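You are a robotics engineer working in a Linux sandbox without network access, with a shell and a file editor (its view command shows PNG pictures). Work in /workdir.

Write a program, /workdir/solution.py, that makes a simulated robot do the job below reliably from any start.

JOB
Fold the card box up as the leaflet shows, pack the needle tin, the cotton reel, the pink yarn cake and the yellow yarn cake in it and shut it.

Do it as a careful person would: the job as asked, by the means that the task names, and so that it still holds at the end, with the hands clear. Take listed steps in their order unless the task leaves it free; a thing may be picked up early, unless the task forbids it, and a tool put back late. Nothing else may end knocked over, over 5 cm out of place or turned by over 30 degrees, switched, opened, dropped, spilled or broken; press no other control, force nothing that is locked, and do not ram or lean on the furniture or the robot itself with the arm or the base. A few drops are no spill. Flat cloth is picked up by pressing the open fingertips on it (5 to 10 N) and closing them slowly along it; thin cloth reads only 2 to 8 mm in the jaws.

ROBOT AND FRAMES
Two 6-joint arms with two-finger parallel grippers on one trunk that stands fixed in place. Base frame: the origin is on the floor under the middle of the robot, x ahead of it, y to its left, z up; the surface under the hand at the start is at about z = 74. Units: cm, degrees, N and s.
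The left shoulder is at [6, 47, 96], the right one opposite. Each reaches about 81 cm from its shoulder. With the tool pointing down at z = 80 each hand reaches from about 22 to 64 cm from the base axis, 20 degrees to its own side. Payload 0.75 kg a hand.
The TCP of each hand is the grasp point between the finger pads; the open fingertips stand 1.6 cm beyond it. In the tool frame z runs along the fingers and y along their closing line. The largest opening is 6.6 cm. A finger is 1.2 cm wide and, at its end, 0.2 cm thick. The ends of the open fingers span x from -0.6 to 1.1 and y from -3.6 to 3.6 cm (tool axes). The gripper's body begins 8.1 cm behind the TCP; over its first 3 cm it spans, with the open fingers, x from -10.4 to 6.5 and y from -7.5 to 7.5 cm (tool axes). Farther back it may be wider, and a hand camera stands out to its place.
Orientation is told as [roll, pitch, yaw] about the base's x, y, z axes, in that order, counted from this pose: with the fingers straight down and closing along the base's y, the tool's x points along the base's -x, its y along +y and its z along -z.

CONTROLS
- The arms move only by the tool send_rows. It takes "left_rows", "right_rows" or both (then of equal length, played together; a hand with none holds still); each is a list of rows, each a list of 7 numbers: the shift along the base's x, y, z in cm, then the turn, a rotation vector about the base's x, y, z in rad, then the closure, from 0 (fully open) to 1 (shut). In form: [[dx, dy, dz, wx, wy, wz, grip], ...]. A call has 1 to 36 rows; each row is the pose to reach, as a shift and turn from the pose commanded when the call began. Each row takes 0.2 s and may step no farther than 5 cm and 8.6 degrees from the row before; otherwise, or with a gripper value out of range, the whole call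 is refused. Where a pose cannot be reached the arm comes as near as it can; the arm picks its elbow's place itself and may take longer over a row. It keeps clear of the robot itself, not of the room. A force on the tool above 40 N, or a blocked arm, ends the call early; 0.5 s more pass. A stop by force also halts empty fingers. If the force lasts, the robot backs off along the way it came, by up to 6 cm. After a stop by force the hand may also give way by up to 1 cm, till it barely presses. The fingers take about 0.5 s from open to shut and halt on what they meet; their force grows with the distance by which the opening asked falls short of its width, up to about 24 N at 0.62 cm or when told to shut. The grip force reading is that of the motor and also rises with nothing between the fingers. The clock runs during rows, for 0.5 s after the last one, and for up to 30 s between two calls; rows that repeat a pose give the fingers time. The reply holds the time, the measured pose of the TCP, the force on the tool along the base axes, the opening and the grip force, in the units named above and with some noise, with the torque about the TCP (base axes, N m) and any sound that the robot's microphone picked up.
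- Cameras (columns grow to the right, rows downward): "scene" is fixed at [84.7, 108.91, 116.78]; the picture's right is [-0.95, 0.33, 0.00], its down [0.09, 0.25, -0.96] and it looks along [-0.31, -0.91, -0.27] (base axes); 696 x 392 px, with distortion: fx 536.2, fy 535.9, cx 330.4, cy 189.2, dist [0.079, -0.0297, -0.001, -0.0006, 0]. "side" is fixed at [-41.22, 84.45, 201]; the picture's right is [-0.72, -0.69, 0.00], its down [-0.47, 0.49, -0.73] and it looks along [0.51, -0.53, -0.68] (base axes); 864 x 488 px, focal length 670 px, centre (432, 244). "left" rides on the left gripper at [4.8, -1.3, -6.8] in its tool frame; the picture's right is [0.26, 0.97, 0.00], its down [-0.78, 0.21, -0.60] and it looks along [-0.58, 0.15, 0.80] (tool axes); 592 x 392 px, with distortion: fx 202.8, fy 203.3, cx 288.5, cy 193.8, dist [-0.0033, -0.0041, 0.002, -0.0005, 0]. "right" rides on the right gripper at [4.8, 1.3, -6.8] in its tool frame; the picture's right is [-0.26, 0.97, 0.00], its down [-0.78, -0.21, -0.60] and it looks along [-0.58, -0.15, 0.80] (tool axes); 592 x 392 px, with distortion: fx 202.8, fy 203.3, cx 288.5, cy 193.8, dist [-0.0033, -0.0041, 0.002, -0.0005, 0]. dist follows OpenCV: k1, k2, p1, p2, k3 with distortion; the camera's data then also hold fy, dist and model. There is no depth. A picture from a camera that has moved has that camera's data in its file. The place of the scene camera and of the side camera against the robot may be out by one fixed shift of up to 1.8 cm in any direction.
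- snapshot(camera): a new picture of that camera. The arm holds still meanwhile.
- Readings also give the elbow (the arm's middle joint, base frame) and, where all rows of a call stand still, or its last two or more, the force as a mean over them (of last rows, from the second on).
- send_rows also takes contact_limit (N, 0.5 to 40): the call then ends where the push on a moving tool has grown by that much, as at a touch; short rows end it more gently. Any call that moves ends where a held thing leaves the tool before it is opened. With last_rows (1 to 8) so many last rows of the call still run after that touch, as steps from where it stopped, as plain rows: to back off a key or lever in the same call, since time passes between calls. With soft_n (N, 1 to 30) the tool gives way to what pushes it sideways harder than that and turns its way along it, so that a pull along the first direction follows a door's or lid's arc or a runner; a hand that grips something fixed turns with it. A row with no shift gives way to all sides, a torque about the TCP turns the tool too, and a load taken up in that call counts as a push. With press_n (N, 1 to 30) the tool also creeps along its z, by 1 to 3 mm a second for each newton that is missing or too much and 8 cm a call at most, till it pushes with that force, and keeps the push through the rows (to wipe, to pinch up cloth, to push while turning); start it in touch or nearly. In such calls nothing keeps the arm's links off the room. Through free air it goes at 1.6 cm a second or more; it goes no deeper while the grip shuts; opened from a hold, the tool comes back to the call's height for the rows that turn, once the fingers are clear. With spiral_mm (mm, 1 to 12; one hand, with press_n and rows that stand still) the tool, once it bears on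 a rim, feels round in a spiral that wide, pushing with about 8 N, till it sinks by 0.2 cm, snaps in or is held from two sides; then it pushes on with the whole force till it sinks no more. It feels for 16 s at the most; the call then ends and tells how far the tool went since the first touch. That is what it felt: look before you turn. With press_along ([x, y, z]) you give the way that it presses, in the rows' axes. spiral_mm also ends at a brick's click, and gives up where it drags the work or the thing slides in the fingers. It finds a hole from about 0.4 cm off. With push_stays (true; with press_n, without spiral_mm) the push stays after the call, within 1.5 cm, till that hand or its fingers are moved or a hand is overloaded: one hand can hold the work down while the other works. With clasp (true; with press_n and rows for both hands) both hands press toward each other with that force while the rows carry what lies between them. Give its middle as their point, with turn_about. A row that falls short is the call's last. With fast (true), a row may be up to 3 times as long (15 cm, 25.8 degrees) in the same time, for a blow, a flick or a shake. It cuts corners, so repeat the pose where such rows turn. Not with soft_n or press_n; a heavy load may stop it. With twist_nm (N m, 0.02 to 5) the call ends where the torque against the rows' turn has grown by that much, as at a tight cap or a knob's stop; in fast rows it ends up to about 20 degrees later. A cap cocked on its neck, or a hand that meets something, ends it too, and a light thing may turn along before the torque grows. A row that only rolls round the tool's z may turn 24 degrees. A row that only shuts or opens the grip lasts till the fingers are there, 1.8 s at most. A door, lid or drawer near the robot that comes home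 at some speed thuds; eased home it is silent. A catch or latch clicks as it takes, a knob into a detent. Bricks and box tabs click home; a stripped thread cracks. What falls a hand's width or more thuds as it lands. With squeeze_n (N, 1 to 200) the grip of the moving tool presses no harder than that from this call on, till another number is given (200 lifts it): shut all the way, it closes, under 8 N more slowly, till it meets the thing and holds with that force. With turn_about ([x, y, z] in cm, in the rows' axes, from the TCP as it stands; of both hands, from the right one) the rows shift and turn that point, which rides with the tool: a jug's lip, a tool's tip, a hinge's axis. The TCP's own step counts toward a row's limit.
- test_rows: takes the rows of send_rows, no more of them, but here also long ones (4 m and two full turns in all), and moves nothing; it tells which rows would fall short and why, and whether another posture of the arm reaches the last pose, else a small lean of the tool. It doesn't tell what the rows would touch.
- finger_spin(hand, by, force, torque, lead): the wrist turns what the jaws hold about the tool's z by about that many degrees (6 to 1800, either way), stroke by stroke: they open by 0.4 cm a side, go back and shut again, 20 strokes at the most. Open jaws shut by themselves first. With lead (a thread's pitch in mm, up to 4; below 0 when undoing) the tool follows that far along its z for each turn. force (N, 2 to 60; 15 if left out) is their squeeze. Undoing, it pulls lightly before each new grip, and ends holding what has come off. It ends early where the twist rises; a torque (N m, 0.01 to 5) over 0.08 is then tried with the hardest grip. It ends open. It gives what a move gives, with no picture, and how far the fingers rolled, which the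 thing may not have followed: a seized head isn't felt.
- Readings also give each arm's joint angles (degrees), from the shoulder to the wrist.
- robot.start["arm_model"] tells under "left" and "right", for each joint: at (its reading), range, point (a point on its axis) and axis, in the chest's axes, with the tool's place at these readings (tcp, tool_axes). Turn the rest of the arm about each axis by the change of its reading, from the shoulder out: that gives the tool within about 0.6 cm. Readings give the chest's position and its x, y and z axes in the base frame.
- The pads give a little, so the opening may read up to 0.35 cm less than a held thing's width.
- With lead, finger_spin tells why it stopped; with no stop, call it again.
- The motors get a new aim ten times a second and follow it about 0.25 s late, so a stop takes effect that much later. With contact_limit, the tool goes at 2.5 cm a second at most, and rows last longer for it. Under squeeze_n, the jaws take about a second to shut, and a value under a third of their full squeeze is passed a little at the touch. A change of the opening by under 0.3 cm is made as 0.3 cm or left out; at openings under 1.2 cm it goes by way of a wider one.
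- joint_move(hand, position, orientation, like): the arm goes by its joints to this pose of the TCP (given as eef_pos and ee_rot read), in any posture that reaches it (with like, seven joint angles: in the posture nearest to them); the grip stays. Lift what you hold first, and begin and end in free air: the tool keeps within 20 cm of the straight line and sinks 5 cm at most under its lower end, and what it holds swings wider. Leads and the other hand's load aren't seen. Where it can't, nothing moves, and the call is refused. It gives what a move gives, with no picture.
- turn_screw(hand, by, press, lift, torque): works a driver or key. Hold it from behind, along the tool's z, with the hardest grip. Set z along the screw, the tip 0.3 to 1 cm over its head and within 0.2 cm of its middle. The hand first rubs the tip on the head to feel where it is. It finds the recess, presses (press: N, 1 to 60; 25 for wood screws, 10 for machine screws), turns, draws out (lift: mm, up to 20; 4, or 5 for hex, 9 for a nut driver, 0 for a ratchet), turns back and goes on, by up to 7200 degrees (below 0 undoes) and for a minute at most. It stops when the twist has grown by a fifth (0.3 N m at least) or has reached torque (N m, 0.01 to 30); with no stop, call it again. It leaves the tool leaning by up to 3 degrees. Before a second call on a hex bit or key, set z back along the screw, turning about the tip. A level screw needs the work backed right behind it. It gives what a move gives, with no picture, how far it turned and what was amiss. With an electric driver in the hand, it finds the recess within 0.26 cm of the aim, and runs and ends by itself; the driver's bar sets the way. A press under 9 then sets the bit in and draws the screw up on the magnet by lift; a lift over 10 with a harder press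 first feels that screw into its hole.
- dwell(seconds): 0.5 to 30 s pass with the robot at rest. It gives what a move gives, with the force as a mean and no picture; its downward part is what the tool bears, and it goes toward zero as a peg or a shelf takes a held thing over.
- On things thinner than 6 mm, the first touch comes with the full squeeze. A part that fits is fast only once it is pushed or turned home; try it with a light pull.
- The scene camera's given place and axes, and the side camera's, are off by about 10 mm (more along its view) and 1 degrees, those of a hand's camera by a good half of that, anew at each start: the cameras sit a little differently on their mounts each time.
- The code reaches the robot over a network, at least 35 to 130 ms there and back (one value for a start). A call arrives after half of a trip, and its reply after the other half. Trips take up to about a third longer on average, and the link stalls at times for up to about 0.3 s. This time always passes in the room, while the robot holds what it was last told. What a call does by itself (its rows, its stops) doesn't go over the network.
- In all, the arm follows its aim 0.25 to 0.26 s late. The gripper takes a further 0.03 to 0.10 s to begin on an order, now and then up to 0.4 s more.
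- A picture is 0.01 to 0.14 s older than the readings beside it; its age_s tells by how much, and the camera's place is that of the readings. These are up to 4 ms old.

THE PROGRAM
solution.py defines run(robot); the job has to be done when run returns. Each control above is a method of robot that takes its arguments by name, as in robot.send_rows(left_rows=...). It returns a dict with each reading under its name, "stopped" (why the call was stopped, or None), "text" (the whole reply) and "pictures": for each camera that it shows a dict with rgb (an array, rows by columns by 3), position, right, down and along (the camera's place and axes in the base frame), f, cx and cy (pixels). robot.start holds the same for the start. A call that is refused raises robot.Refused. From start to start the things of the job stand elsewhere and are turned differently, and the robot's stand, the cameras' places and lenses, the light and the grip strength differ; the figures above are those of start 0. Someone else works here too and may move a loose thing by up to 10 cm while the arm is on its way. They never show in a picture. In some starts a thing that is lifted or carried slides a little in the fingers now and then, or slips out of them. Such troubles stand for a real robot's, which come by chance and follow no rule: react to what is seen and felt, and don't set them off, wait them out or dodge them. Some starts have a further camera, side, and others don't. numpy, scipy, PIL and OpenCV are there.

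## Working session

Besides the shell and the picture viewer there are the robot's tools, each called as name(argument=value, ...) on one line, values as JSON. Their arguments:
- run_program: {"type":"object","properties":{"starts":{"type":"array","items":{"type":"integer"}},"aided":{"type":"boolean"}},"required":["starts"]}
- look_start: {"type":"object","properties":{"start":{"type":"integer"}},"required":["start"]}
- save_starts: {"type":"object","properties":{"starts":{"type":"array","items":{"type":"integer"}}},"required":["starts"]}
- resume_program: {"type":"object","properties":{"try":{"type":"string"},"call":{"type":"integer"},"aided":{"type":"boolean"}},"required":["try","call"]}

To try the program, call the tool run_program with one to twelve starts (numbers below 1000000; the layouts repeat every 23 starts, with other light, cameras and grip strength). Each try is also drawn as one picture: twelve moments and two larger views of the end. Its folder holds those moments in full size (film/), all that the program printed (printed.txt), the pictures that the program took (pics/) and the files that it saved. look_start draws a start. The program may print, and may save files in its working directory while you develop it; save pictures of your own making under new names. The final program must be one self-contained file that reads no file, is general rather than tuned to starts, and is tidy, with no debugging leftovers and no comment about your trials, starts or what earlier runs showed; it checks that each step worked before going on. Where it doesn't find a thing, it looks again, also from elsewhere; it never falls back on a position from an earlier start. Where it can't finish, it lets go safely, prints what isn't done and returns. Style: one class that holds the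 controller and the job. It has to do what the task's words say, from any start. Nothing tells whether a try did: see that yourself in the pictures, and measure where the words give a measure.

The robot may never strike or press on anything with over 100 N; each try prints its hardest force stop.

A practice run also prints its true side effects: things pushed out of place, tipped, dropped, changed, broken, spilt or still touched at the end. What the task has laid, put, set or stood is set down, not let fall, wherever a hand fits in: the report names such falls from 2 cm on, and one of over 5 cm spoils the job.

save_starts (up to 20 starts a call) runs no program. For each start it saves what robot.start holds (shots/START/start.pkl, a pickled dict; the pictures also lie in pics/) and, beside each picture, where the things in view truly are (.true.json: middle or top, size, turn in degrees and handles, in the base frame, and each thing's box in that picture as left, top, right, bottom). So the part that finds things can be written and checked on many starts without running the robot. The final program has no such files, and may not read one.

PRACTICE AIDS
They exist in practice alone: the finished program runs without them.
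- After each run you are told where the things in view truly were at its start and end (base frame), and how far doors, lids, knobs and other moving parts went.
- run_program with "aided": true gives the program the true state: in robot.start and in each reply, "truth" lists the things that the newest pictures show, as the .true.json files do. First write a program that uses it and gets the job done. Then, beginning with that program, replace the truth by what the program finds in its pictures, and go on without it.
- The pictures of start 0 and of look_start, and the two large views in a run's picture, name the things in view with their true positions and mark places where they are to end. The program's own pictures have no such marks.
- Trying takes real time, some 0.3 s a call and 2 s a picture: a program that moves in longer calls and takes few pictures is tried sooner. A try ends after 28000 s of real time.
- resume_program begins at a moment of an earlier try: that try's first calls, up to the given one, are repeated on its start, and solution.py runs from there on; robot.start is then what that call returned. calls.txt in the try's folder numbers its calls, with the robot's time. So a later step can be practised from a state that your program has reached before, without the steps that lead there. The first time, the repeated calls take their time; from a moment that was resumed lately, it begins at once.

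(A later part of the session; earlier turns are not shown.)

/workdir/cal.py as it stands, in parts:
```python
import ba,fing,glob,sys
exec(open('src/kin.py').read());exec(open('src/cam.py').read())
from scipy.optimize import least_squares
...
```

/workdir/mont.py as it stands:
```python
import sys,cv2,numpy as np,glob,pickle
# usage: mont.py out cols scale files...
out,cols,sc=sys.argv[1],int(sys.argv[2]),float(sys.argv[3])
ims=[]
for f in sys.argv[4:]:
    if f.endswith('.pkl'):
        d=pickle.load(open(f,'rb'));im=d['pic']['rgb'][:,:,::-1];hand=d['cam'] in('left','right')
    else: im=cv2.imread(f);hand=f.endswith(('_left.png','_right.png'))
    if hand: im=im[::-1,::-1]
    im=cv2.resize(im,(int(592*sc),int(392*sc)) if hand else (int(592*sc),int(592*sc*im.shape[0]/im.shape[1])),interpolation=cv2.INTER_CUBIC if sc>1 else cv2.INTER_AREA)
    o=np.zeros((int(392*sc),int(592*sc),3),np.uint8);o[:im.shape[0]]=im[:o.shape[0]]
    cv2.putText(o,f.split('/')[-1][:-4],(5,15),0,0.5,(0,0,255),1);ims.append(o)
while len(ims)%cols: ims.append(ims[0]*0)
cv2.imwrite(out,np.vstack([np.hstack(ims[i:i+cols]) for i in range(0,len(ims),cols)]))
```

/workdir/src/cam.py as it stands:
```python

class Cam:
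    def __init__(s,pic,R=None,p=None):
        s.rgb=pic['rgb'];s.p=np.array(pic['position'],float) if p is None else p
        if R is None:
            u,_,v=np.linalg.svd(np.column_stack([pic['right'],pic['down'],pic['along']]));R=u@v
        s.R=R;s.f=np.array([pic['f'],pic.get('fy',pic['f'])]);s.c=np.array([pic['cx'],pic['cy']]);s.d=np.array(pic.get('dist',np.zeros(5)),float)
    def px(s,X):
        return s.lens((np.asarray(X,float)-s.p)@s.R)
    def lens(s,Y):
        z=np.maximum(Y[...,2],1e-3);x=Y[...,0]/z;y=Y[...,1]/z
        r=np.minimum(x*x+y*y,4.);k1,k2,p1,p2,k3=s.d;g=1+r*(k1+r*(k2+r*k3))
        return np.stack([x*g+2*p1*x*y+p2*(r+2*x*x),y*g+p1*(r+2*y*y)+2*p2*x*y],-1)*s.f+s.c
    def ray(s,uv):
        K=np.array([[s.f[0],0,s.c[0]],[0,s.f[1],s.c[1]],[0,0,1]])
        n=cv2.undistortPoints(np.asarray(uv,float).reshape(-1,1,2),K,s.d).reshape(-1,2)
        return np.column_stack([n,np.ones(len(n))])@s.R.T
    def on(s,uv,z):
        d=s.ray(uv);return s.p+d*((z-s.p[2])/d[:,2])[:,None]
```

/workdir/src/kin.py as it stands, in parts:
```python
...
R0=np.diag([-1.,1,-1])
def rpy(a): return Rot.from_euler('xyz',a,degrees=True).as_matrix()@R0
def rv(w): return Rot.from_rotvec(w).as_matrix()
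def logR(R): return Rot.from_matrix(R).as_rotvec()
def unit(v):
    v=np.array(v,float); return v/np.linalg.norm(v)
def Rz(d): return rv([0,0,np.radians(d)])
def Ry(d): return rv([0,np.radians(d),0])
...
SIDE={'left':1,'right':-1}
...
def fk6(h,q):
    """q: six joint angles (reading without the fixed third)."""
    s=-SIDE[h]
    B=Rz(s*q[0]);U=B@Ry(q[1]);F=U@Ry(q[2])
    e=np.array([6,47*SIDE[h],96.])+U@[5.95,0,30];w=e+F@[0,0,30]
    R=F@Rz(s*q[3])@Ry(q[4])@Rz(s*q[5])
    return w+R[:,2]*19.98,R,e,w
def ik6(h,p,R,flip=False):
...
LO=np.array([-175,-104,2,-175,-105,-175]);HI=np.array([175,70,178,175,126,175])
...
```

View /workdir/v/a.png

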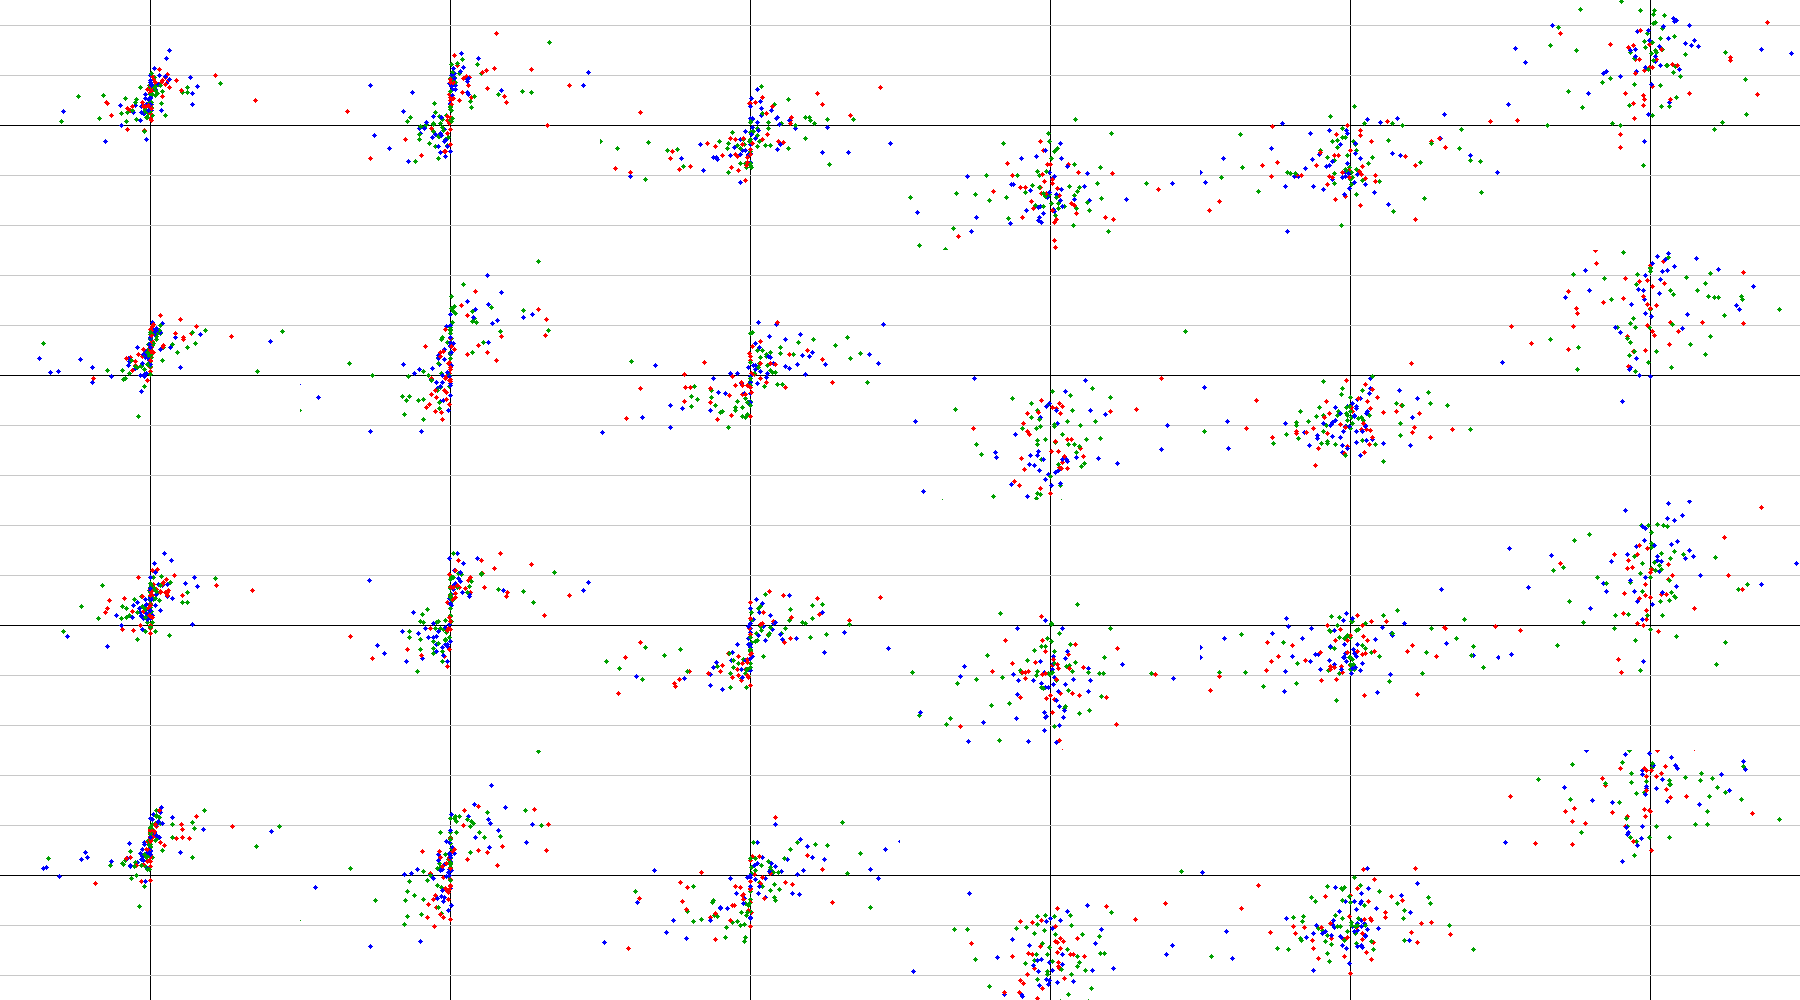

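```bash
cd /workdir; cat > db2.py <<'E'
exec(open('src/kin.py').read())
np.set_printoptions(precision=2,suppress=True,linewidth=200)
log=pickle.load(open('runs/007_start5/log.pkl','rb'))
for h in SIDE:
    for l in log[::8]:
        r=l['r'];q=np.delete(r[h+'_joint angles'],2);p,R=fk6(h,q)[:2];pm=np.array(r[h+'_eef_pos']);Rm=rpy(r[h+'_ee_rot'])
        print(h,'fk-read',p-pm,np.degrees(logR(R@Rm.T)),'read-cmd',pm-l['P'][h],np.degrees(logR(Rm@l['R'][h].T)),l['q'][h]-q,r[h+'_force'])
E
python3 db2.py
```

```text
left fk-read [ 0.01  0.   -0.  ] [ 0.05 -0.03 -0.15] read-cmd [-0.32  0.5   0.13] [-0.3   0.78  0.27] [ 0.75  0.83 -0.74 -0.95 -0.79  0.96] [-6.0, 4.2, -1.2]
left fk-read [0.01 0.   0.02] [ 0.05  0.02 -0.03] read-cmd [-0.52  0.53 -0.71] [ 0.33  1.77 -0.54] [ 0.76 -0.23 -0.76 -1.67 -0.85  2.28] [1.3, 0.9, -5.5]
left fk-read [-0.03 -0.05 -0.03] [ 0.02  0.14 -0.  ] read-cmd [-0.58  0.13 -0.58] [-0.26  1.8  -0.53] [ 0.39 -0.33 -0.52 -1.96 -0.99  1.88] [1.4, -0.7, -5.1]
left fk-read [-0.    0.02 -0.03] [0.08 0.09 0.05] read-cmd [-0.34  0.44  0.21] [-0.29  1.05 -0.49] [ 1.12  0.85 -0.27 -2.32 -1.62  3.02] [-5.2, 5.1, -0.8]
left fk-read [ 0.   -0.02 -0.03] [ 0.02  0.03 -0.09] read-cmd [-0.11 -0.14  0.69] [-1.24 -0.09 -0.3 ] [ 0.27  1.04 -0.06 -1.36 -0.66  1.41] [0.6, -0.3, 2.9]
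left fk-read [-0.05  0.02  0.02] [-0.    0.13 -0.05] read-cmd [-0.18 -0.    0.02] [-0.44  0.54 -0.31] [ 0.23  0.17 -0.21 -0.92 -0.31  1.05] [5.7, -3.7, -2.2]
left fk-read [0.02 0.02 0.02] [ 0.1  -0.06 -0.09] read-cmd [-0.26 -0.1   0.57] [-0.88  0.69 -0.83] [ 0.46  0.97  0.16 -3.92 -1.    4.32] [1.0, -0.8, 4.5]
left fk-read [-0.01  0.   -0.  ] [ 0.04  0.07 -0.02] read-cmd [-0.41  0.56  0.01] [-0.4   1.06 -0.01] [ 0.76  0.79 -1.03 -1.98 -0.47  1.99] [-5.1, 5.2, 1.3]
left fk-read [-0.01  0.02 -0.02] [-0.06  0.02 -0.01] read-cmd [-0.18 -0.06  0.29] [-0.64  1.11 -0.66] [ 0.79  0.6   0.42 -3.5  -0.95  4.23] [6.4, -5.1, -0.8]
left fk-read [ 0.    0.01 -0.04] [ 0.06  0.01 -0.02] read-cmd [-0.1   0.11  0.34] [-0.56  0.21  0.65] [ 0.34  0.61 -0.2  -0.5  -0.33 -0.2 ] [3.4, -0.6, 0.5]
left fk-read [ 0.03 -0.02  0.05] [-0.08 -0.05  0.01] read-cmd [-0.41  0.44  0.25] [-0.67  0.97  0.02] [ 0.96  0.92 -0.6  -1.26 -1.02  1.2 ] [-6.1, 4.8, -0.4]
left fk-read [-0.03 -0.01 -0.02] [ 0.08  0.09 -0.06] read-cmd [-0.35  0.44  0.36] [-0.55  0.74 -0.1 ] [ 0.79  1.06 -0.56 -1.31 -1.05  1.59] [-5.4, 4.4, 0.5]
left fk-read [-0.01 -0.02  0.04] [ 0.03 -0.01 -0.01] read-cmd [-0.49  0.11  0.03] [-0.4   0.9  -0.78] [ 0.27  0.57 -0.47 -1.62 -0.74  1.78] [-7.5, 4.0, -1.1]
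left fk-read [-0.02  0.    0.02] [-0.04  0.01 -0.1 ] read-cmd [-0.05  0.2   0.69] [-0.35 -0.71  0.29] [ 0.19  1.64 -0.79  0.1  -0.02 -0.1 ] [1.4, 0.3, 4.1]
left fk-read [0.02 0.01 0.01] [-0.06  0.04 -0.02] read-cmd [0.06 0.06 0.66] [-0.92 -0.52  0.44] [ 0.35  1.08 -0.35 -1.    0.07  0.63] [1.3, 0.7, 3.4]
left fk-read [ 0.03  0.   -0.01] [ 0.   -0.04  0.02] read-cmd [-0.07  0.06  0.55] [-0.9   0.22 -0.37] [ 0.7   0.53  0.42 -1.58 -0.81  1.61] [1.5, -0.4, 3.4]
left fk-read [ 0.   -0.02 -0.02] [-0.03 -0.04 -0.15] read-cmd [0.01 0.06 0.72] [-1.1  -0.02  0.1 ] [ 0.57  0.9   0.04 -1.34 -0.54  1.2 ] [0.1, -0.4, 2.9]
left fk-read [-0.01  0.   -0.03] [ 0.04  0.09 -0.07] read-cmd [-0.18 -0.06  0.29] [-0.39  0.93 -0.33] [ 0.29  0.02  0.51 -0.86 -1.47  0.81] [6.5, -5.7, -1.1]
left fk-read [0.04 0.03 0.01] [ 0.03 -0.03  0.02] read-cmd [ 0.08  0.03 -0.06] [-0.27  1.39  0.07] [ 0.79 -0.67  0.77 -1.25 -1.13  0.96] [8.3, -5.0, 0.2]
right fk-read [-0.05 -0.01 -0.03] [-0.    0.09  0.06] read-cmd [ 0.08 -0.01  0.78] [ 1.1   0.18 -0.15] [ 0.71  1.03  0.27 -1.39 -1.14  1.26] [0.2, 1.1, 2.1]
right fk-read [-0.05 -0.   -0.01] [0.   0.02 0.05] read-cmd [-0.01  0.04  0.54] [ 0.91  0.21 -0.19] [ 0.41  0.83  0.04 -1.3  -0.84  0.94] [4.0, 3.2, -0.2]
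right fk-read [-0.03  0.02 -0.02] [-0.06  0.02  0.14] read-cmd [-0.56 -0.46 -0.38] [ 0.35  2.14 -0.48] [ 0.86 -0.15 -0.55 -2.43 -1.25  2.1 ] [-0.3, -0.6, -6.4]
right fk-read [-0.03  0.04  0.03] [-0.04  0.01  0.11] read-cmd [-0.42  0.08 -0.71] [0.04 2.28 0.9 ] [ 0.27 -0.59  0.29 -3.04 -1.56  3.01] [-0.5, 0.2, -1.9]
right fk-read [-0.01  0.    0.02] [ 0.    0.07 -0.01] read-cmd [-0.19  0.12  0.42] [0.9  1.04 0.15] [ 0.5   0.65  0.5  -2.39 -1.36  2.44] [5.4, 4.2, -0.6]
right fk-read [-0.07 -0.   -0.03] [-0.08  0.07  0.15] read-cmd [0.06 0.02 0.54] [ 0.73  0.14 -0.34] [ 0.35  0.74  0.09 -0.46 -0.9   0.15] [4.3, 0.5, -0.3]
right fk-read [-0.   -0.02 -0.02] [-0.07  0.01 -0.01] read-cmd [ 0.14 -0.1  -0.03] [0.47 1.61 0.37] [ 1.1  -0.48  1.05 -3.77 -1.06  4.04] [7.6, 4.4, -0.7]
right fk-read [-0.04 -0.02 -0.05] [-0.08  0.06  0.05] read-cmd [-0.7   0.12  0.28] [0.8  0.57 0.21] [-0.03  1.21 -1.14 -2.32 -0.24  2.  ] [-7.6, -1.6, 1.6]
right fk-read [ 0.03 -0.02  0.01] [-0.    0.03 -0.03] read-cmd [-0.42 -0.18 -0.18] [-0.26  0.78  0.18] [ 0.08  0.23 -0.46 -0.46 -0.45  0.62] [0.2, 0.4, -5.1]
right fk-read [-0.   -0.04  0.02] [0.02 0.05 0.01] read-cmd [-0.64 -0.1  -0.26] [-0.21  0.96  0.6 ] [-0.11  0.23 -0.88 -0.5  -0.19  0.87] [0.7, 0.3, -5.1]
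right fk-read [-0.    0.05  0.03] [-0.05  0.02  0.11] read-cmd [-0.3  -0.44 -0.68] [ 0.16  1.58 -0.45] [ 0.71 -0.4  -0.54 -1.3  -0.45  0.96] [0.8, 0.4, -5.3]
right fk-read [-0.01  0.02 -0.01] [-0.04  0.07  0.04] read-cmd [-0.46 -0.35  0.11] [ 0.58  1.85 -0.42] [ 1.05  0.31 -0.14 -2.08 -1.41  2.22] [1.6, 0.7, -4.7]
right fk-read [-0.01 -0.02 -0.01] [-0.02  0.03  0.03] read-cmd [-0.05  0.23  0.49] [0.9  0.12 0.1 ] [ 0.15  0.74  0.2  -0.89 -0.98  0.76] [7.1, 3.5, -3.5]
right fk-read [0.05 0.   0.02] [ 0.01 -0.02  0.12] read-cmd [-0.28 -0.52  0.41] [ 0.5   0.66 -0.04] [ 0.87  1.28 -0.78 -1.32 -1.14  1.55] [-4.0, -6.5, 1.6]
right fk-read [-0.   -0.04  0.01] [-0.07 -0.02  0.03] read-cmd [-0.05 -0.06  0.26] [0.35 0.65 0.21] [ 0.57  0.36  0.22 -0.77 -1.26  1.05] [6.9, 4.5, -2.4]
right fk-read [0.   0.   0.01] [-0.06 -0.01 -0.01] read-cmd [ 0.13 -0.17  0.56] [ 1.08  0.96 -0.05] [ 0.89  0.51  0.67 -3.49 -1.05  3.21] [1.2, 0.3, 4.2]
right fk-read [-0.03 -0.01 -0.07] [-0.08  0.07  0.06] read-cmd [-0.47 -0.09  0.17] [0.31 1.15 1.01] [ 0.34  0.45 -0.2  -1.85 -1.16  2.28] [-6.1, -4.0, -0.6]
right fk-read [0.01 0.03 0.06] [ 0.06 -0.08  0.02] read-cmd [-0.13  0.18  0.65] [0.84 0.25 0.71] [ 0.22  0.65  0.45 -1.78 -1.02  1.8 ] [1.0, -0.1, 4.1]
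right fk-read [0.02 0.03 0.04] [-0.03 -0.1   0.16] read-cmd [0.06 0.08 0.82] [1.01 0.4  0.47] [ 0.46  1.04  0.55 -1.29 -1.27  1.95] [0.4, 1.5, 4.3]
```

```bash
cd /workdir; cat > db3.py <<'E'
exec(open('src/kin.py').read())
from scipy.optimize import least_squares
np.set_printoptions(precision=2,suppress=True,linewidth=200)
def grav(h,q):
    """torque-like features: lever of unit weights about each joint"""
    p,R,e,w=fk6(h,q);s=-SIDE[h];B=Rz(s*q[0]);F=B@Ry(q[1]+q[2]);G=F@Rz(s*q[3])
    ax=[np.array([0,0,s]),B[:,1],B[:,1],s*F[:,2],G[:,1],s*R[:,2]]
    sh=np.array([6,47*SIDE[h],96]);z=np.array([0,0,-1])
    t=lambda j,v:np.cross(v,z)@ax[j]
    return [[1],[1,t(1,e-sh)/30,t(1,w-e)/30,t(1,R[:,2]),t(1,R[:,0])],[1,t(2,w-e)/30,t(2,R[:,2]),t(2,R[:,0])],[1,t(3,R[:,2]),t(3,R[:,0])],[1,t(4,R[:,2]),t(4,R[:,0])],[1,t(5,R[:,0])]]
for run,s in(('runs/007_start5',5),('runs/007_start9',9)):
  log=pickle.load(open(run+'/log.pkl','rb'));st=pickle.load(open(f'shots/{s}/start.pkl','rb'))
  for h in SIDE:
    Rs=rpy(st[h+'_ee_rot']);qm=np.array([ik6(h,l['r'][h+'_eef_pos'],rpy(l['r'][h+'_ee_rot'])) for l in log]);d=np.diff(qm,axis=0)
    G=[grav(h,q) for q in qm[1:]]
    def f(x,show=False):
        qc=np.array([ik6(h,l['P'][h]+x[:3],l['R'][h]@Rs.T@rv(np.radians(x[3:]))@R0) for l in log]);e=(qc-qm)[1:];res=[]
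        for j in range(6):
            m=np.abs(d[:,j])>0.4;A=np.array([[np.sign(a)]+g[j][1:] for a,g in zip(d[:,j],G)])
            k=np.linalg.lstsq(A[m],e[m,j],rcond=None)[0];r=e[m,j]-A[m]@k;res.append(r)
            if show: print('  ',j,k,r.std().round(2))
        return np.concatenate(res)
    x=least_squares(f,np.zeros(6),diff_step=1e-3).x;print(run,h,x,st[h+'_ee_rot']);f(x,True)
E
python3 db3.py
```

```text
runs/007_start5 left [ 0.05 -0.05  0.94  0.01 -0.05 -0.18] [1.0, 0.8, -0.2]
   0 [0.24] 0.11
   1 [ 0.51 -1.05 -0.37 -0.3   0.15] 0.11
   2 [ 0.41 -0.72 -0.1   0.02] 0.14
   3 [ 0.14 -0.3  -0.15] 0.22
   4 [ 0.1  -0.32 -0.15] 0.2
   5 [0.21 0.06] 0.28
runs/007_start5 right [ 0.24  0.21  1.02  0.16 -0.11  0.29] [-0.8, 0.9, 0.3]
   0 [0.26] 0.11
   1 [ 0.56 -0.97 -0.3  -0.09  0.07] 0.11
   2 [ 0.38 -0.77 -0.08  0.16] 0.13
   3 [ 0.1  -0.09 -0.06] 0.22
   4 [ 0.1  -0.42 -0.07] 0.18
   5 [ 0.23 -0.27] 0.27
runs/007_start9 left [ 0.11 -0.05  0.79  0.01  0.13 -0.25] [0.8, 1.0, -0.3]
   0 [0.21] 0.19
   1 [ 0.55 -1.34  0.13 -0.27  0.41] 0.18
   2 [ 0.52 -0.86 -0.06 -0.02] 0.19
   3 [ 0.1  -0.72 -0.2 ] 0.26
   4 [ 0.1  -0.3  -0.09] 0.22
   5 [0.31 0.53] 0.37
runs/007_start9 right [-0.03  0.    0.86  0.09 -0.08  0.06] [-1.0, 0.6, 0.1]
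   0 [0.33] 0.17
   1 [ 0.53 -1.01 -0.9   0.07 -0.08] 0.18
   2 [ 0.41 -0.24 -0.18  0.19] 0.2
   3 [ 0.09 -0.36  0.12] 0.24
   4 [ 0.09 -0.34  0.  ] 0.23
   5 [ 0.22 -0.37] 0.31
```

```bash
cd /workdir; cat > src/ctl2.py <<'E'

BAND=np.array([0.26,0.54,0.42,0.1,0.1,0.22])
TIP=np.array([0.36,0,1.63])
def sag(h,q):
    p,R,e,w=fk6(h,q);s=-SIDE[h];B=Rz(s*q[0]);F=B@Ry(q[1]+q[2]);G=F@Rz(s*q[3])
    sh=np.array([6,47*SIDE[h],96]);t=lambda ax,v:np.cross(v,[0,0,-1])@ax
    y=B[:,1];z=R[:,2]
    return -np.array([0,t(y,e-sh)/30*1.05+t(y,w-e)/30*0.35+0.15*t(y,z),t(y,w-e)/30*0.72+0.1*t(y,z),0.33*t(s*F[:,2],z),0.33*t(G[:,1],z),0])
def tool(z,x):
    z=unit(z);x=np.array(x,float);x=unit(x-z*(x@z));return np.column_stack([x,np.cross(z,x),z])
def lean(az,tilt,xaz):
    """tool whose body leans by tilt toward azimuth az; camera side toward xaz"""
    a=np.radians(az);Q=rv(np.radians(tilt)*np.array([-np.sin(a),np.cos(a),0]))
    return Q@Rz(xaz-180)@R0
KNOWN={5:{'left':[0.3,-0.63,1.0,0.05,-1.34,-3.51],'right':[0.47,-0.11,0.19,-0.81,-0.7,0.45]},
       22:{'left':[-0.87,-0.24,0.3,2.05,0.23,-2.87],'right':[-1.72,-0.11,-0.15,3.09,1.35,0.88]}}
class Ctl:
    def __init__(s,robot,known=5):
        s.robot=robot;s.r=robot.start;s.n=0;s.T={};s.take(s.r)
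        s.dq={h:np.array(KNOWN[known][h]) for h in SIDE}
        s.G={h:1-s.r[h+'_opening']/6.6 for h in SIDE}
        s.P={};s.R={};s.slack={};s.q={}
        for h in SIDE:
            q=s.joints(h);s.q[h]=q;s.slack[h]=np.zeros(6)
            s.P[h],s.R[h]=fk6(h,q+sag(h,q))[:2]
        s.setbox()
    def save(s,name='state'):
        print('STATE',s.r['time_s'],repr(dict(P={h:s.P[h].round(3).tolist() for h in SIDE},R={h:logR(s.R[h]).round(5).tolist() for h in SIDE},q={h:s.q[h].round(3).tolist() for h in SIDE},slack={h:s.slack[h].round(3).tolist() for h in SIDE},G={h:float(s.G[h]) for h in SIDE})))
    def load(s,d):
        for h in SIDE: s.P[h]=np.array(d['P'][h]);s.R[h]=rv(d['R'][h]);s.q[h]=np.array(d['q'][h]);s.slack[h]=np.array(d['slack'][h]);s.G[h]=d['G'][h]
    def take(s,r):
        if 'left_eef_pos' in r: s.r=r
        for t in r.get('truth',[]): s.T[t['name']]=t
        s.last=r
    def setbox(s):
        T={t['name']:t for t in s.last['truth']};b=T['card box'];c=np.array(b['centre']);ys=[]
        for n,k in(('front wall',-1),('back wall',1),('left side',0),('right side',0)):
            t=T.get('card box '+n)
            if t:
                v=np.array(t['pivot'])-c;a=np.degrees(np.arctan2(v[1],v[0]))-{'front wall':-90,'back wall':90,'left side':180,'right side':0}[n];ys.append((a-b['yaw']+180)%360-180)
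        s.yaw=b['yaw']+np.clip(np.mean(ys) if ys else 0,-.5,.5);s.B=Rz(s.yaw);s.o=np.array([c[0],c[1],74.])
    def joints(s,h):
        q=np.delete(s.r[h+'_joint angles'],2)
        q2=ik6(h,s.r[h+'_eef_pos'],rpy(s.r[h+'_ee_rot']))
        return q2 if q2 is not None and np.abs(q2-q).max()<1 else q
    def pose(s,h):
        """true tip pose in the box frame"""
        p,R=fk6(h,s.joints(h)+s.dq[h])[:2];return s.B.T@(p+R@TIP-s.o),s.B.T@R
    def aim(s,h):
        p,R=fk6(h,s.q[h]+s.dq[h])[:2];return s.B.T@(p+R@TIP-s.o),s.B.T@R
    def solve(s,h,p,R):
        R=s.B@R;q=ik6(h,s.B@p+s.o-R@TIP,R)
        if q is None: raise Exception(f'unreachable {h} {p}')
        q=q-s.dq[h]
        if (q<LO+1).any() or (q>HI-1).any(): raise Exception(f'limit {h} {p} {q}')
        return q
    def path(s,ways,step=2.5,turn=6.,hold=0,joint=False,**kw):
        cur={h:s.aim(h)+(s.G[h],) for h in ways};qs={h:[] for h in ways}
        for i in range(len(next(iter(ways.values())))):
            nxt={h:tuple(c if v is None else v for c,v in zip(cur[h],ways[h][i])) for h in ways}
            nxt={h:(np.array(v[0],float),v[1],v[2]) for h,v in nxt.items()}
            k=1
            for h in ways:
                k=max(k,int(np.ceil(np.linalg.norm(nxt[h][0]-cur[h][0])/step-1e-3)),int(np.ceil(np.degrees(np.linalg.norm(logR(nxt[h][1]@cur[h][1].T)))/turn)))
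                if joint: k=max(k,int(np.abs(s.solve(h,*nxt[h][:2])-s.solve(h,*cur[h][:2])).max()/4.5)+1)
            for h in ways:
                w=logR(nxt[h][1]@cur[h][1].T)
                for j in range(1,k+1):
                    f=j/k;g=cur[h][2]+(nxt[h][2]-cur[h][2])*f
                    if joint: q=s.solve(h,*cur[h][:2])*(1-f)+f*s.solve(h,*nxt[h][:2])
                    else: q=s.solve(h,cur[h][0]+(nxt[h][0]-cur[h][0])*f,rv(w*f)@cur[h][1])
                    qs[h].append((q,g))
            cur=nxt
        for h in ways: qs[h]+=[qs[h][-1]]*hold
        for a in range(0,len(qs[h]),36):
            args={}
            for h in ways:
                rows=[]
                for q,g in qs[h][a:a+36]:
                    s.slack[h]=np.clip(s.slack[h]+4*(q-s.q[h]),-BAND,BAND);s.q[h]=q
                    p,R=fk6(h,q+s.slack[h]+sag(h,q))[:2]
                    rows.append([*map(float,p-s.P[h]),*map(float,logR(R@s.R[h].T)),float(np.clip(g,0,1))])
                args[h+'_rows']=rows;s.P[h],s.R[h],s.G[h]=p,R,g
            r=s.robot.send_rows(**args,**kw);s.take(r)
            odd=[l for l in r['text'].split('\n') if not l.startswith(('time_s','left_','right_','chest','left joints allow','right joints allow','stops so far'))]
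            if odd: print('  !!',odd)
            if r['stopped'] or 'out of reach' in r['text']:
                for h in ways:
                    s.q[h]=s.joints(h);s.P[h],s.R[h]=fk6(h,s.q[h])[:2];s.slack[h]*=0
                return False
        return True
    def go(s,h,p=None,R=None,g=None,**kw): return s.path({h:[(p,R,g)]},**kw)
    def trim(s,h):
        """in free air: learn what the commanded pose really is"""
        q=s.joints(h);p,R=fk6(h,q+s.slack[h]+sag(h,q))[:2]
        s.P[h]=p;s.R[h]=R
    def snap(s,c,tag=''):
        r=s.robot.snapshot(camera=c);s.take(r)
        pickle.dump(dict(pic=r['pictures'][c],r={k:v for k,v in s.r.items() if k!='pictures'},truth=r.get('truth'),cam=c,dq=s.dq),open(f'snap{s.n:02d}{tag}.pkl','wb'));s.n+=1
        return r['pictures'][c]
    def state(s,tag='',h=None):
        T={t['name']:t for t in s.last.get('truth',[])}
        ab={'front wall':'F','wall top':'T','inner wall':'I','left side':'SL','right side':'SR','left front ear':'eFL','right front ear':'eFR','left back ear':'eBL','right back ear':'eBR','back wall':'B','lid':'L','left lid wing':'WL','right lid wing':'WR','lid flap':'Fl'}
        b=T.get('card box');x=''
        if h:
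            p=s.pose(h)[0];x=f"{h[0]} {np.round(p,2)} e{np.round(p-s.aim(h)[0],2)} o{s.r[h+'_opening']}"
        print(f"[{s.r['time_s']:.1f}] {tag}",x,(b['centre'],b['yaw'],b['tilt']) if b else '',' '.join(f"{a}={T['card box '+n]['now']:.0f}" for n,a in ab.items() if 'card box '+n in T and abs(T['card box '+n]['now'])>0.5))
np.set_printoptions(precision=2,suppress=True,linewidth=200)
E
cat > mk.sh <<'E'
#!/bin/bash
cat src/kin.py src/ctl2.py "$@" > solution.py
E
cat > src/e5.py <<'E'
def run(robot):
    c=Ctl(robot);L,R='left','right'
    Rh=lean(110,35,200);Rs=lean(180,20,270)
    c.path({L:[([0,12,12],Rh,1)],R:[([-12,-8,12],Rs,0)]},joint=True);c.state('',L);c.state('',R)
    for h in SIDE:c.trim(h)
    c.snap('side');c.snap(R);c.snap(L)
    c.go(L,[1,4,2]);c.state('',L);c.go(L,[1,4,-0.7],step=1);c.state('hold',L)
    off=Rs[:,1]*3.3*np.sign(Rs[2,1])   # from the lower finger to the middle
    c.go(R,np.array([-14.5,-4,2])+off);c.state('',R);print(off)
    c.go(R,np.array([-14.5,-4,-0.1])+off,step=0.7);c.state('',R)
    c.go(R,np.array([-13.0,-4,0])+off,step=0.4);c.state('',R);c.snap(R)
    for a in(5,10,20,30,45,60,75,90):
        r=4.85 if a<25 else 4.2
        c.go(R,np.array([-8.15-r*np.cos(np.radians(a)),-4,r*np.sin(np.radians(a))])+off,step=0.4);c.state(str(a),R)
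        if a in(20,60,90): c.snap(R)
    c.snap('side')
    c.go(R,np.array([-14,-4,4.2])+off,step=1);c.state('',R)
    for i in range(3): c.take(robot.dwell(seconds=3));c.state()
    c.snap(R);c.snap(L);c.save()
E
./mk.sh src/e5.py
```

```text
(no output)
```

run_program(starts=[5], aided=true)

```text
start 5: the program ran to its end; ended at 33 s after 28 calls; force stops 0; side effects: pack is still touched; picture: runs/008_start5/film.png
truly, at the start (base frame, cm): card box middle [39.2, -5.4, 74.1], turned 1.0 degrees; needle tin middle [43.2, -33.1, 74.9], turned -23.0 degrees; card box inside top [39.2, -5.3, 74.3], turned 1.0 degrees; cotton reel middle [59.0, -24.3, 75.1], turned -43.0 degrees; pink yarn cake middle [40.4, 35.3, 75.2], turned -104.0 degrees; yellow yarn cake middle [54.2, 32.4, 75.2], turned 89.0 degrees; card box front wall middle [39.4, -16.8, 74.1], turned to -0.0 degrees (shut 90.0, open 0.0); card box wall top middle [39.4, -19.8, 74.1], turned to -0.0 degrees (shut 90.0, open 0.0); card box inner wall middle [39.5, -22.7, 74.1], turned to -0.0 degrees (shut 90.0, open 0.0); card box left front ear middle [28.6, -16.9, 74.1], turned to -0.0 degrees (shut 90.0, open 0.0); card box right front ear middle [50.2, -16.5, 74.1], turned to -0.0 degrees (shut 90.0, open 0.0); card box left side middle [28.4, -5.6, 74.1], turned to -0.0 degrees (shut 90.0, open 0.0); card box right side middle [50.0, -5.3, 74.1], turned to -0.0 degrees (shut 90.0, open 0.0); card box left lid wing middle [29.1, 16.9, 74.1], turned to 0.0 degrees (shut 90.0, open 0.0); card box lid middle [38.9, 16.7, 74.1], turned to 0.0 degrees (shut 90.0, open 0.0); card box left back ear middle [28.2, 5.6, 74.1], turned to 0.0 degrees (shut 90.0, open 0.0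)
truly, at the end (base frame, cm): card box middle [39.6, -6.1, 74.1], turned 1.0 degrees; needle tin middle [43.2, -33.1, 74.9], turned -23.0 degrees; card box inside top [39.6, -5.9, 74.3], turned 1.0 degrees; cotton reel middle [59.0, -24.3, 75.1], turned -43.0 degrees; pink yarn cake middle [40.4, 35.3, 75.2], turned -104.0 degrees; yellow yarn cake middle [54.2, 32.4, 75.2], turned 89.0 degrees; card box back wall middle [39.4, 5.3, 74.1], turned to 0.0 degrees (shut 90.0, open 0.0); card box left side middle [28.8, -6.3, 74.1], turned to 0.0 degrees (shut 90.0, open 0.0); card box left front ear middle [29.0, -17.5, 74.2], turned to 0.0 degrees (shut 90.0, open 0.0); card box right side middle [50.4, -5.9, 74.2], turned to 0.1 degrees (shut 90.0, open 0.0); card box right back ear middle [50.2, 5.4, 74.2], turned to 0.1 degrees (shut 90.0, open 0.0); card box left back ear middle [28.6, 5.0, 74.2], turned to 0.1 degrees (shut 90.0, open 0.0); card box front wall middle [39.8, -17.4, 74.2], turned to 0.1 degrees (shut 90.0, open 0.0); card box lid middle [39.2, 16.1, 74.1], turned to -0.0 degrees (shut 90.0, open 0.0); card box wall top middle [39.9, -20.4, 74.2], turned to -0.0 degrees (shut 90.0, open 0.0); card box right front ear middle [50.6, -17.1, 74.2], turned to -0.0 degrees (shut 90.0, open 0.0)
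truly, parts that move: card box front wall turns from 90 (shut) to 0 (open) degrees: -0 at the start, -0 to 0.1 on the way, 0.1 at the end; card box wall top turns from 90 (shut) to 0 (open) degrees: -0 at the start, -0 to -0 on the way, -0 at the end; card box inner wall turns from 90 (shut) to 0 (open) degrees: -0 at the start, -0 to -0 on the way, -0 at the end; card box left front ear turns from 90 (shut) to 0 (open) degrees: -0 at the start, -0 to -0 on the way, 0 at the end; card box right front ear turns from 90 (shut) to 0 (open) degrees: -0 at the start, -0 to -0 on the way, -0 at the end; card box left side turns from 90 (shut) to 0 (open) degrees: -0 at the start, -0 to -0 on the way, 0 at the end; card box right side turns from 90 (shut) to 0 (open) degrees: -0 at the start, -0 to 0.1 on the way, 0.1 at the end; card box left lid wing turns from 90 (shut) to 0 (open) degrees: 0 at the start, 0 to 0 on the way, 0 at the end
[3.8]  l [-0.06 12.01 11.98] e[-0.06  0.01 -0.02] o0.0 ([39.2, -5.4, 74.1], 1.0, 0) 
[3.8]  r [-12.1   -8.01  11.87] e[-0.1  -0.01 -0.13] o6.59 ([39.2, -5.4, 74.1], 1.0, 0) 
[5.8]  l [1.   4.02 2.07] e[-0.    0.02  0.07] o0.0 ([39.2, -5.4, 74.1], 1.0, 0) 
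[7.0] hold l [1.39 3.6  0.41] e[ 0.39 -0.4   1.11] o0.0 ([39.5, -5.8, 74.1], 1.0, 0) 
[8.3]  r [-11.4   -3.98   3.28] e[-0.    0.02  0.15] o6.59 ([39.5, -5.9, 74.1], 1.0, 0) 
[ 3.1  -0.    1.13]
  !! ["right hand out of reach, approached as far as the arm can: row 2 (row 2: the arm would meet the robot's body; short by 0.6 cm and 0.0 degrees)"]
[9.3]  r [-11.29  -3.75   2.49] e[0. 0. 0.] o6.59 ([39.5, -5.9, 74.1], 1.0, 0) 
[10.8]  r [-9.84 -3.49  1.63] e[0.06 0.51 0.5 ] o6.59 ([39.5, -5.9, 74.1], 1.0, 0) 
[11.9] 5 r [-9.77 -3.49  1.83] e[0.11 0.51 0.27] o6.59 ([39.5, -5.9, 74.1], 1.0, 0) 
[12.8] 10 r [-9.72 -3.45  2.25] e[0.11 0.55 0.27] o6.59 ([39.5, -5.9, 74.1], 1.0, 0) 
[14.0] 20 r [-9.55 -3.54  2.97] e[0.06 0.46 0.18] o6.59 ([39.6, -5.9, 74.1], 1.0, 0) 
[15.2] 30 r [-8.64 -3.52  3.45] e[0.05 0.48 0.22] o6.59 ([39.6, -5.9, 74.1], 1.0, 0) 
[16.3] 45 r [-7.95 -3.6   4.3 ] e[0.07 0.4  0.2 ] o6.59 ([39.6, -5.9, 74.1], 1.0, 0) 
[17.5] 60 r [-7.05 -3.51  4.98] e[0.1  0.49 0.22] o6.59 ([39.6, -5.9, 74.1], 1.0, 0) 
[18.7] 75 r [-6.07 -3.56  5.39] e[0.06 0.44 0.2 ] o6.59 ([39.6, -6.0, 74.1], 1.0, 0) 
[19.8] 90 r [-4.98 -3.46  5.83] e[0.07 0.54 0.5 ] o6.59 ([39.6, -6.0, 74.1], 1.0, 0) 
[21.7]  r [-10.86  -3.65   5.55] e[0.03 0.35 0.22] o6.59 ([39.6, -6.0, 74.1], 1.0, 0) 
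[25.3]   ([39.6, -6.0, 74.1], 1.0, 0) 
[28.9]   ([39.6, -6.1, 74.1], 1.0, 0) 
[32.4]   ([39.6, -6.1, 74.1], 1.0, 0) 
STATE 32.4 {'P': {'left': [40.627, -1.327, 75.73], 'right': [27.998, -9.065, 81.96]}, 'R': {'left': [-0.59889, 2.83949, -0.94258], 'right': [-2.02154, 2.01301, -0.3344]}, 'q': {'left': [50.376, 47.761, 86.422, 41.836, 17.076, 37.464], 'right': [67.807, 26.285, 107.217, -27.541, 42.099, -2.619]}, 'slack': {'left': [0.26, 0.54, -0.42, 0.1, -0.1, -0.22], 'right': [0.26, -0.54, 0.42, -0.1, 0.057, 0.22]}, 'G': {'left': 1.0, 'right': 0.0}}
```

```bash
cd /workdir; cat > edge.py <<'E'
exec(open('src/kin.py').read());exec(open('src/cam.py').read())
import json
def plan(cam,z,res=4):
    Y,X=np.meshgrid(np.arange(65,-65,-1/res),np.arange(90,0,-1/res))
    P=np.stack([X,Y,0*X+z],-1);uv=cam.px(P).astype(np.float32)
    im=cv2.remap(cam.rgb,uv[...,0],uv[...,1],cv2.INTER_LINEAR)
    for x in range(10,90,10): cv2.line(im,(0,(90-x)*res),(999,(90-x)*res),(0,0,255) if x!=20 else (255,0,0),1)
    for y in range(-60,61,20): cv2.line(im,((65-y)*res,0),((65-y)*res,999),(0,0,255),1)
    return im
ims=[]
for s in range(23):
    d=pickle.load(open(f'shots/{s}/start.pkl','rb'))['pictures']
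    c='side' if d['side']['position'][0]>15 else 'scene' if d['scene']['position'][0]>15 else 'side'
    im=plan(Cam(d[c]),74,3);cv2.putText(im,str(s),(5,25),0,0.8,(255,0,0),2);ims.append(im)
ims.append(im*0)
cv2.imwrite('v/a.png',np.vstack([np.hstack(ims[i:i+4]) for i in range(0,24,4)])[:,:,::-1])
E
python3 edge.py; python3 mont.py v/b.png 3 1 runs/008_start5/snap0[0-3].pkl runs/008_start5/snap07.pkl runs/008_start5/film/06*
```

```text
(no output)
```

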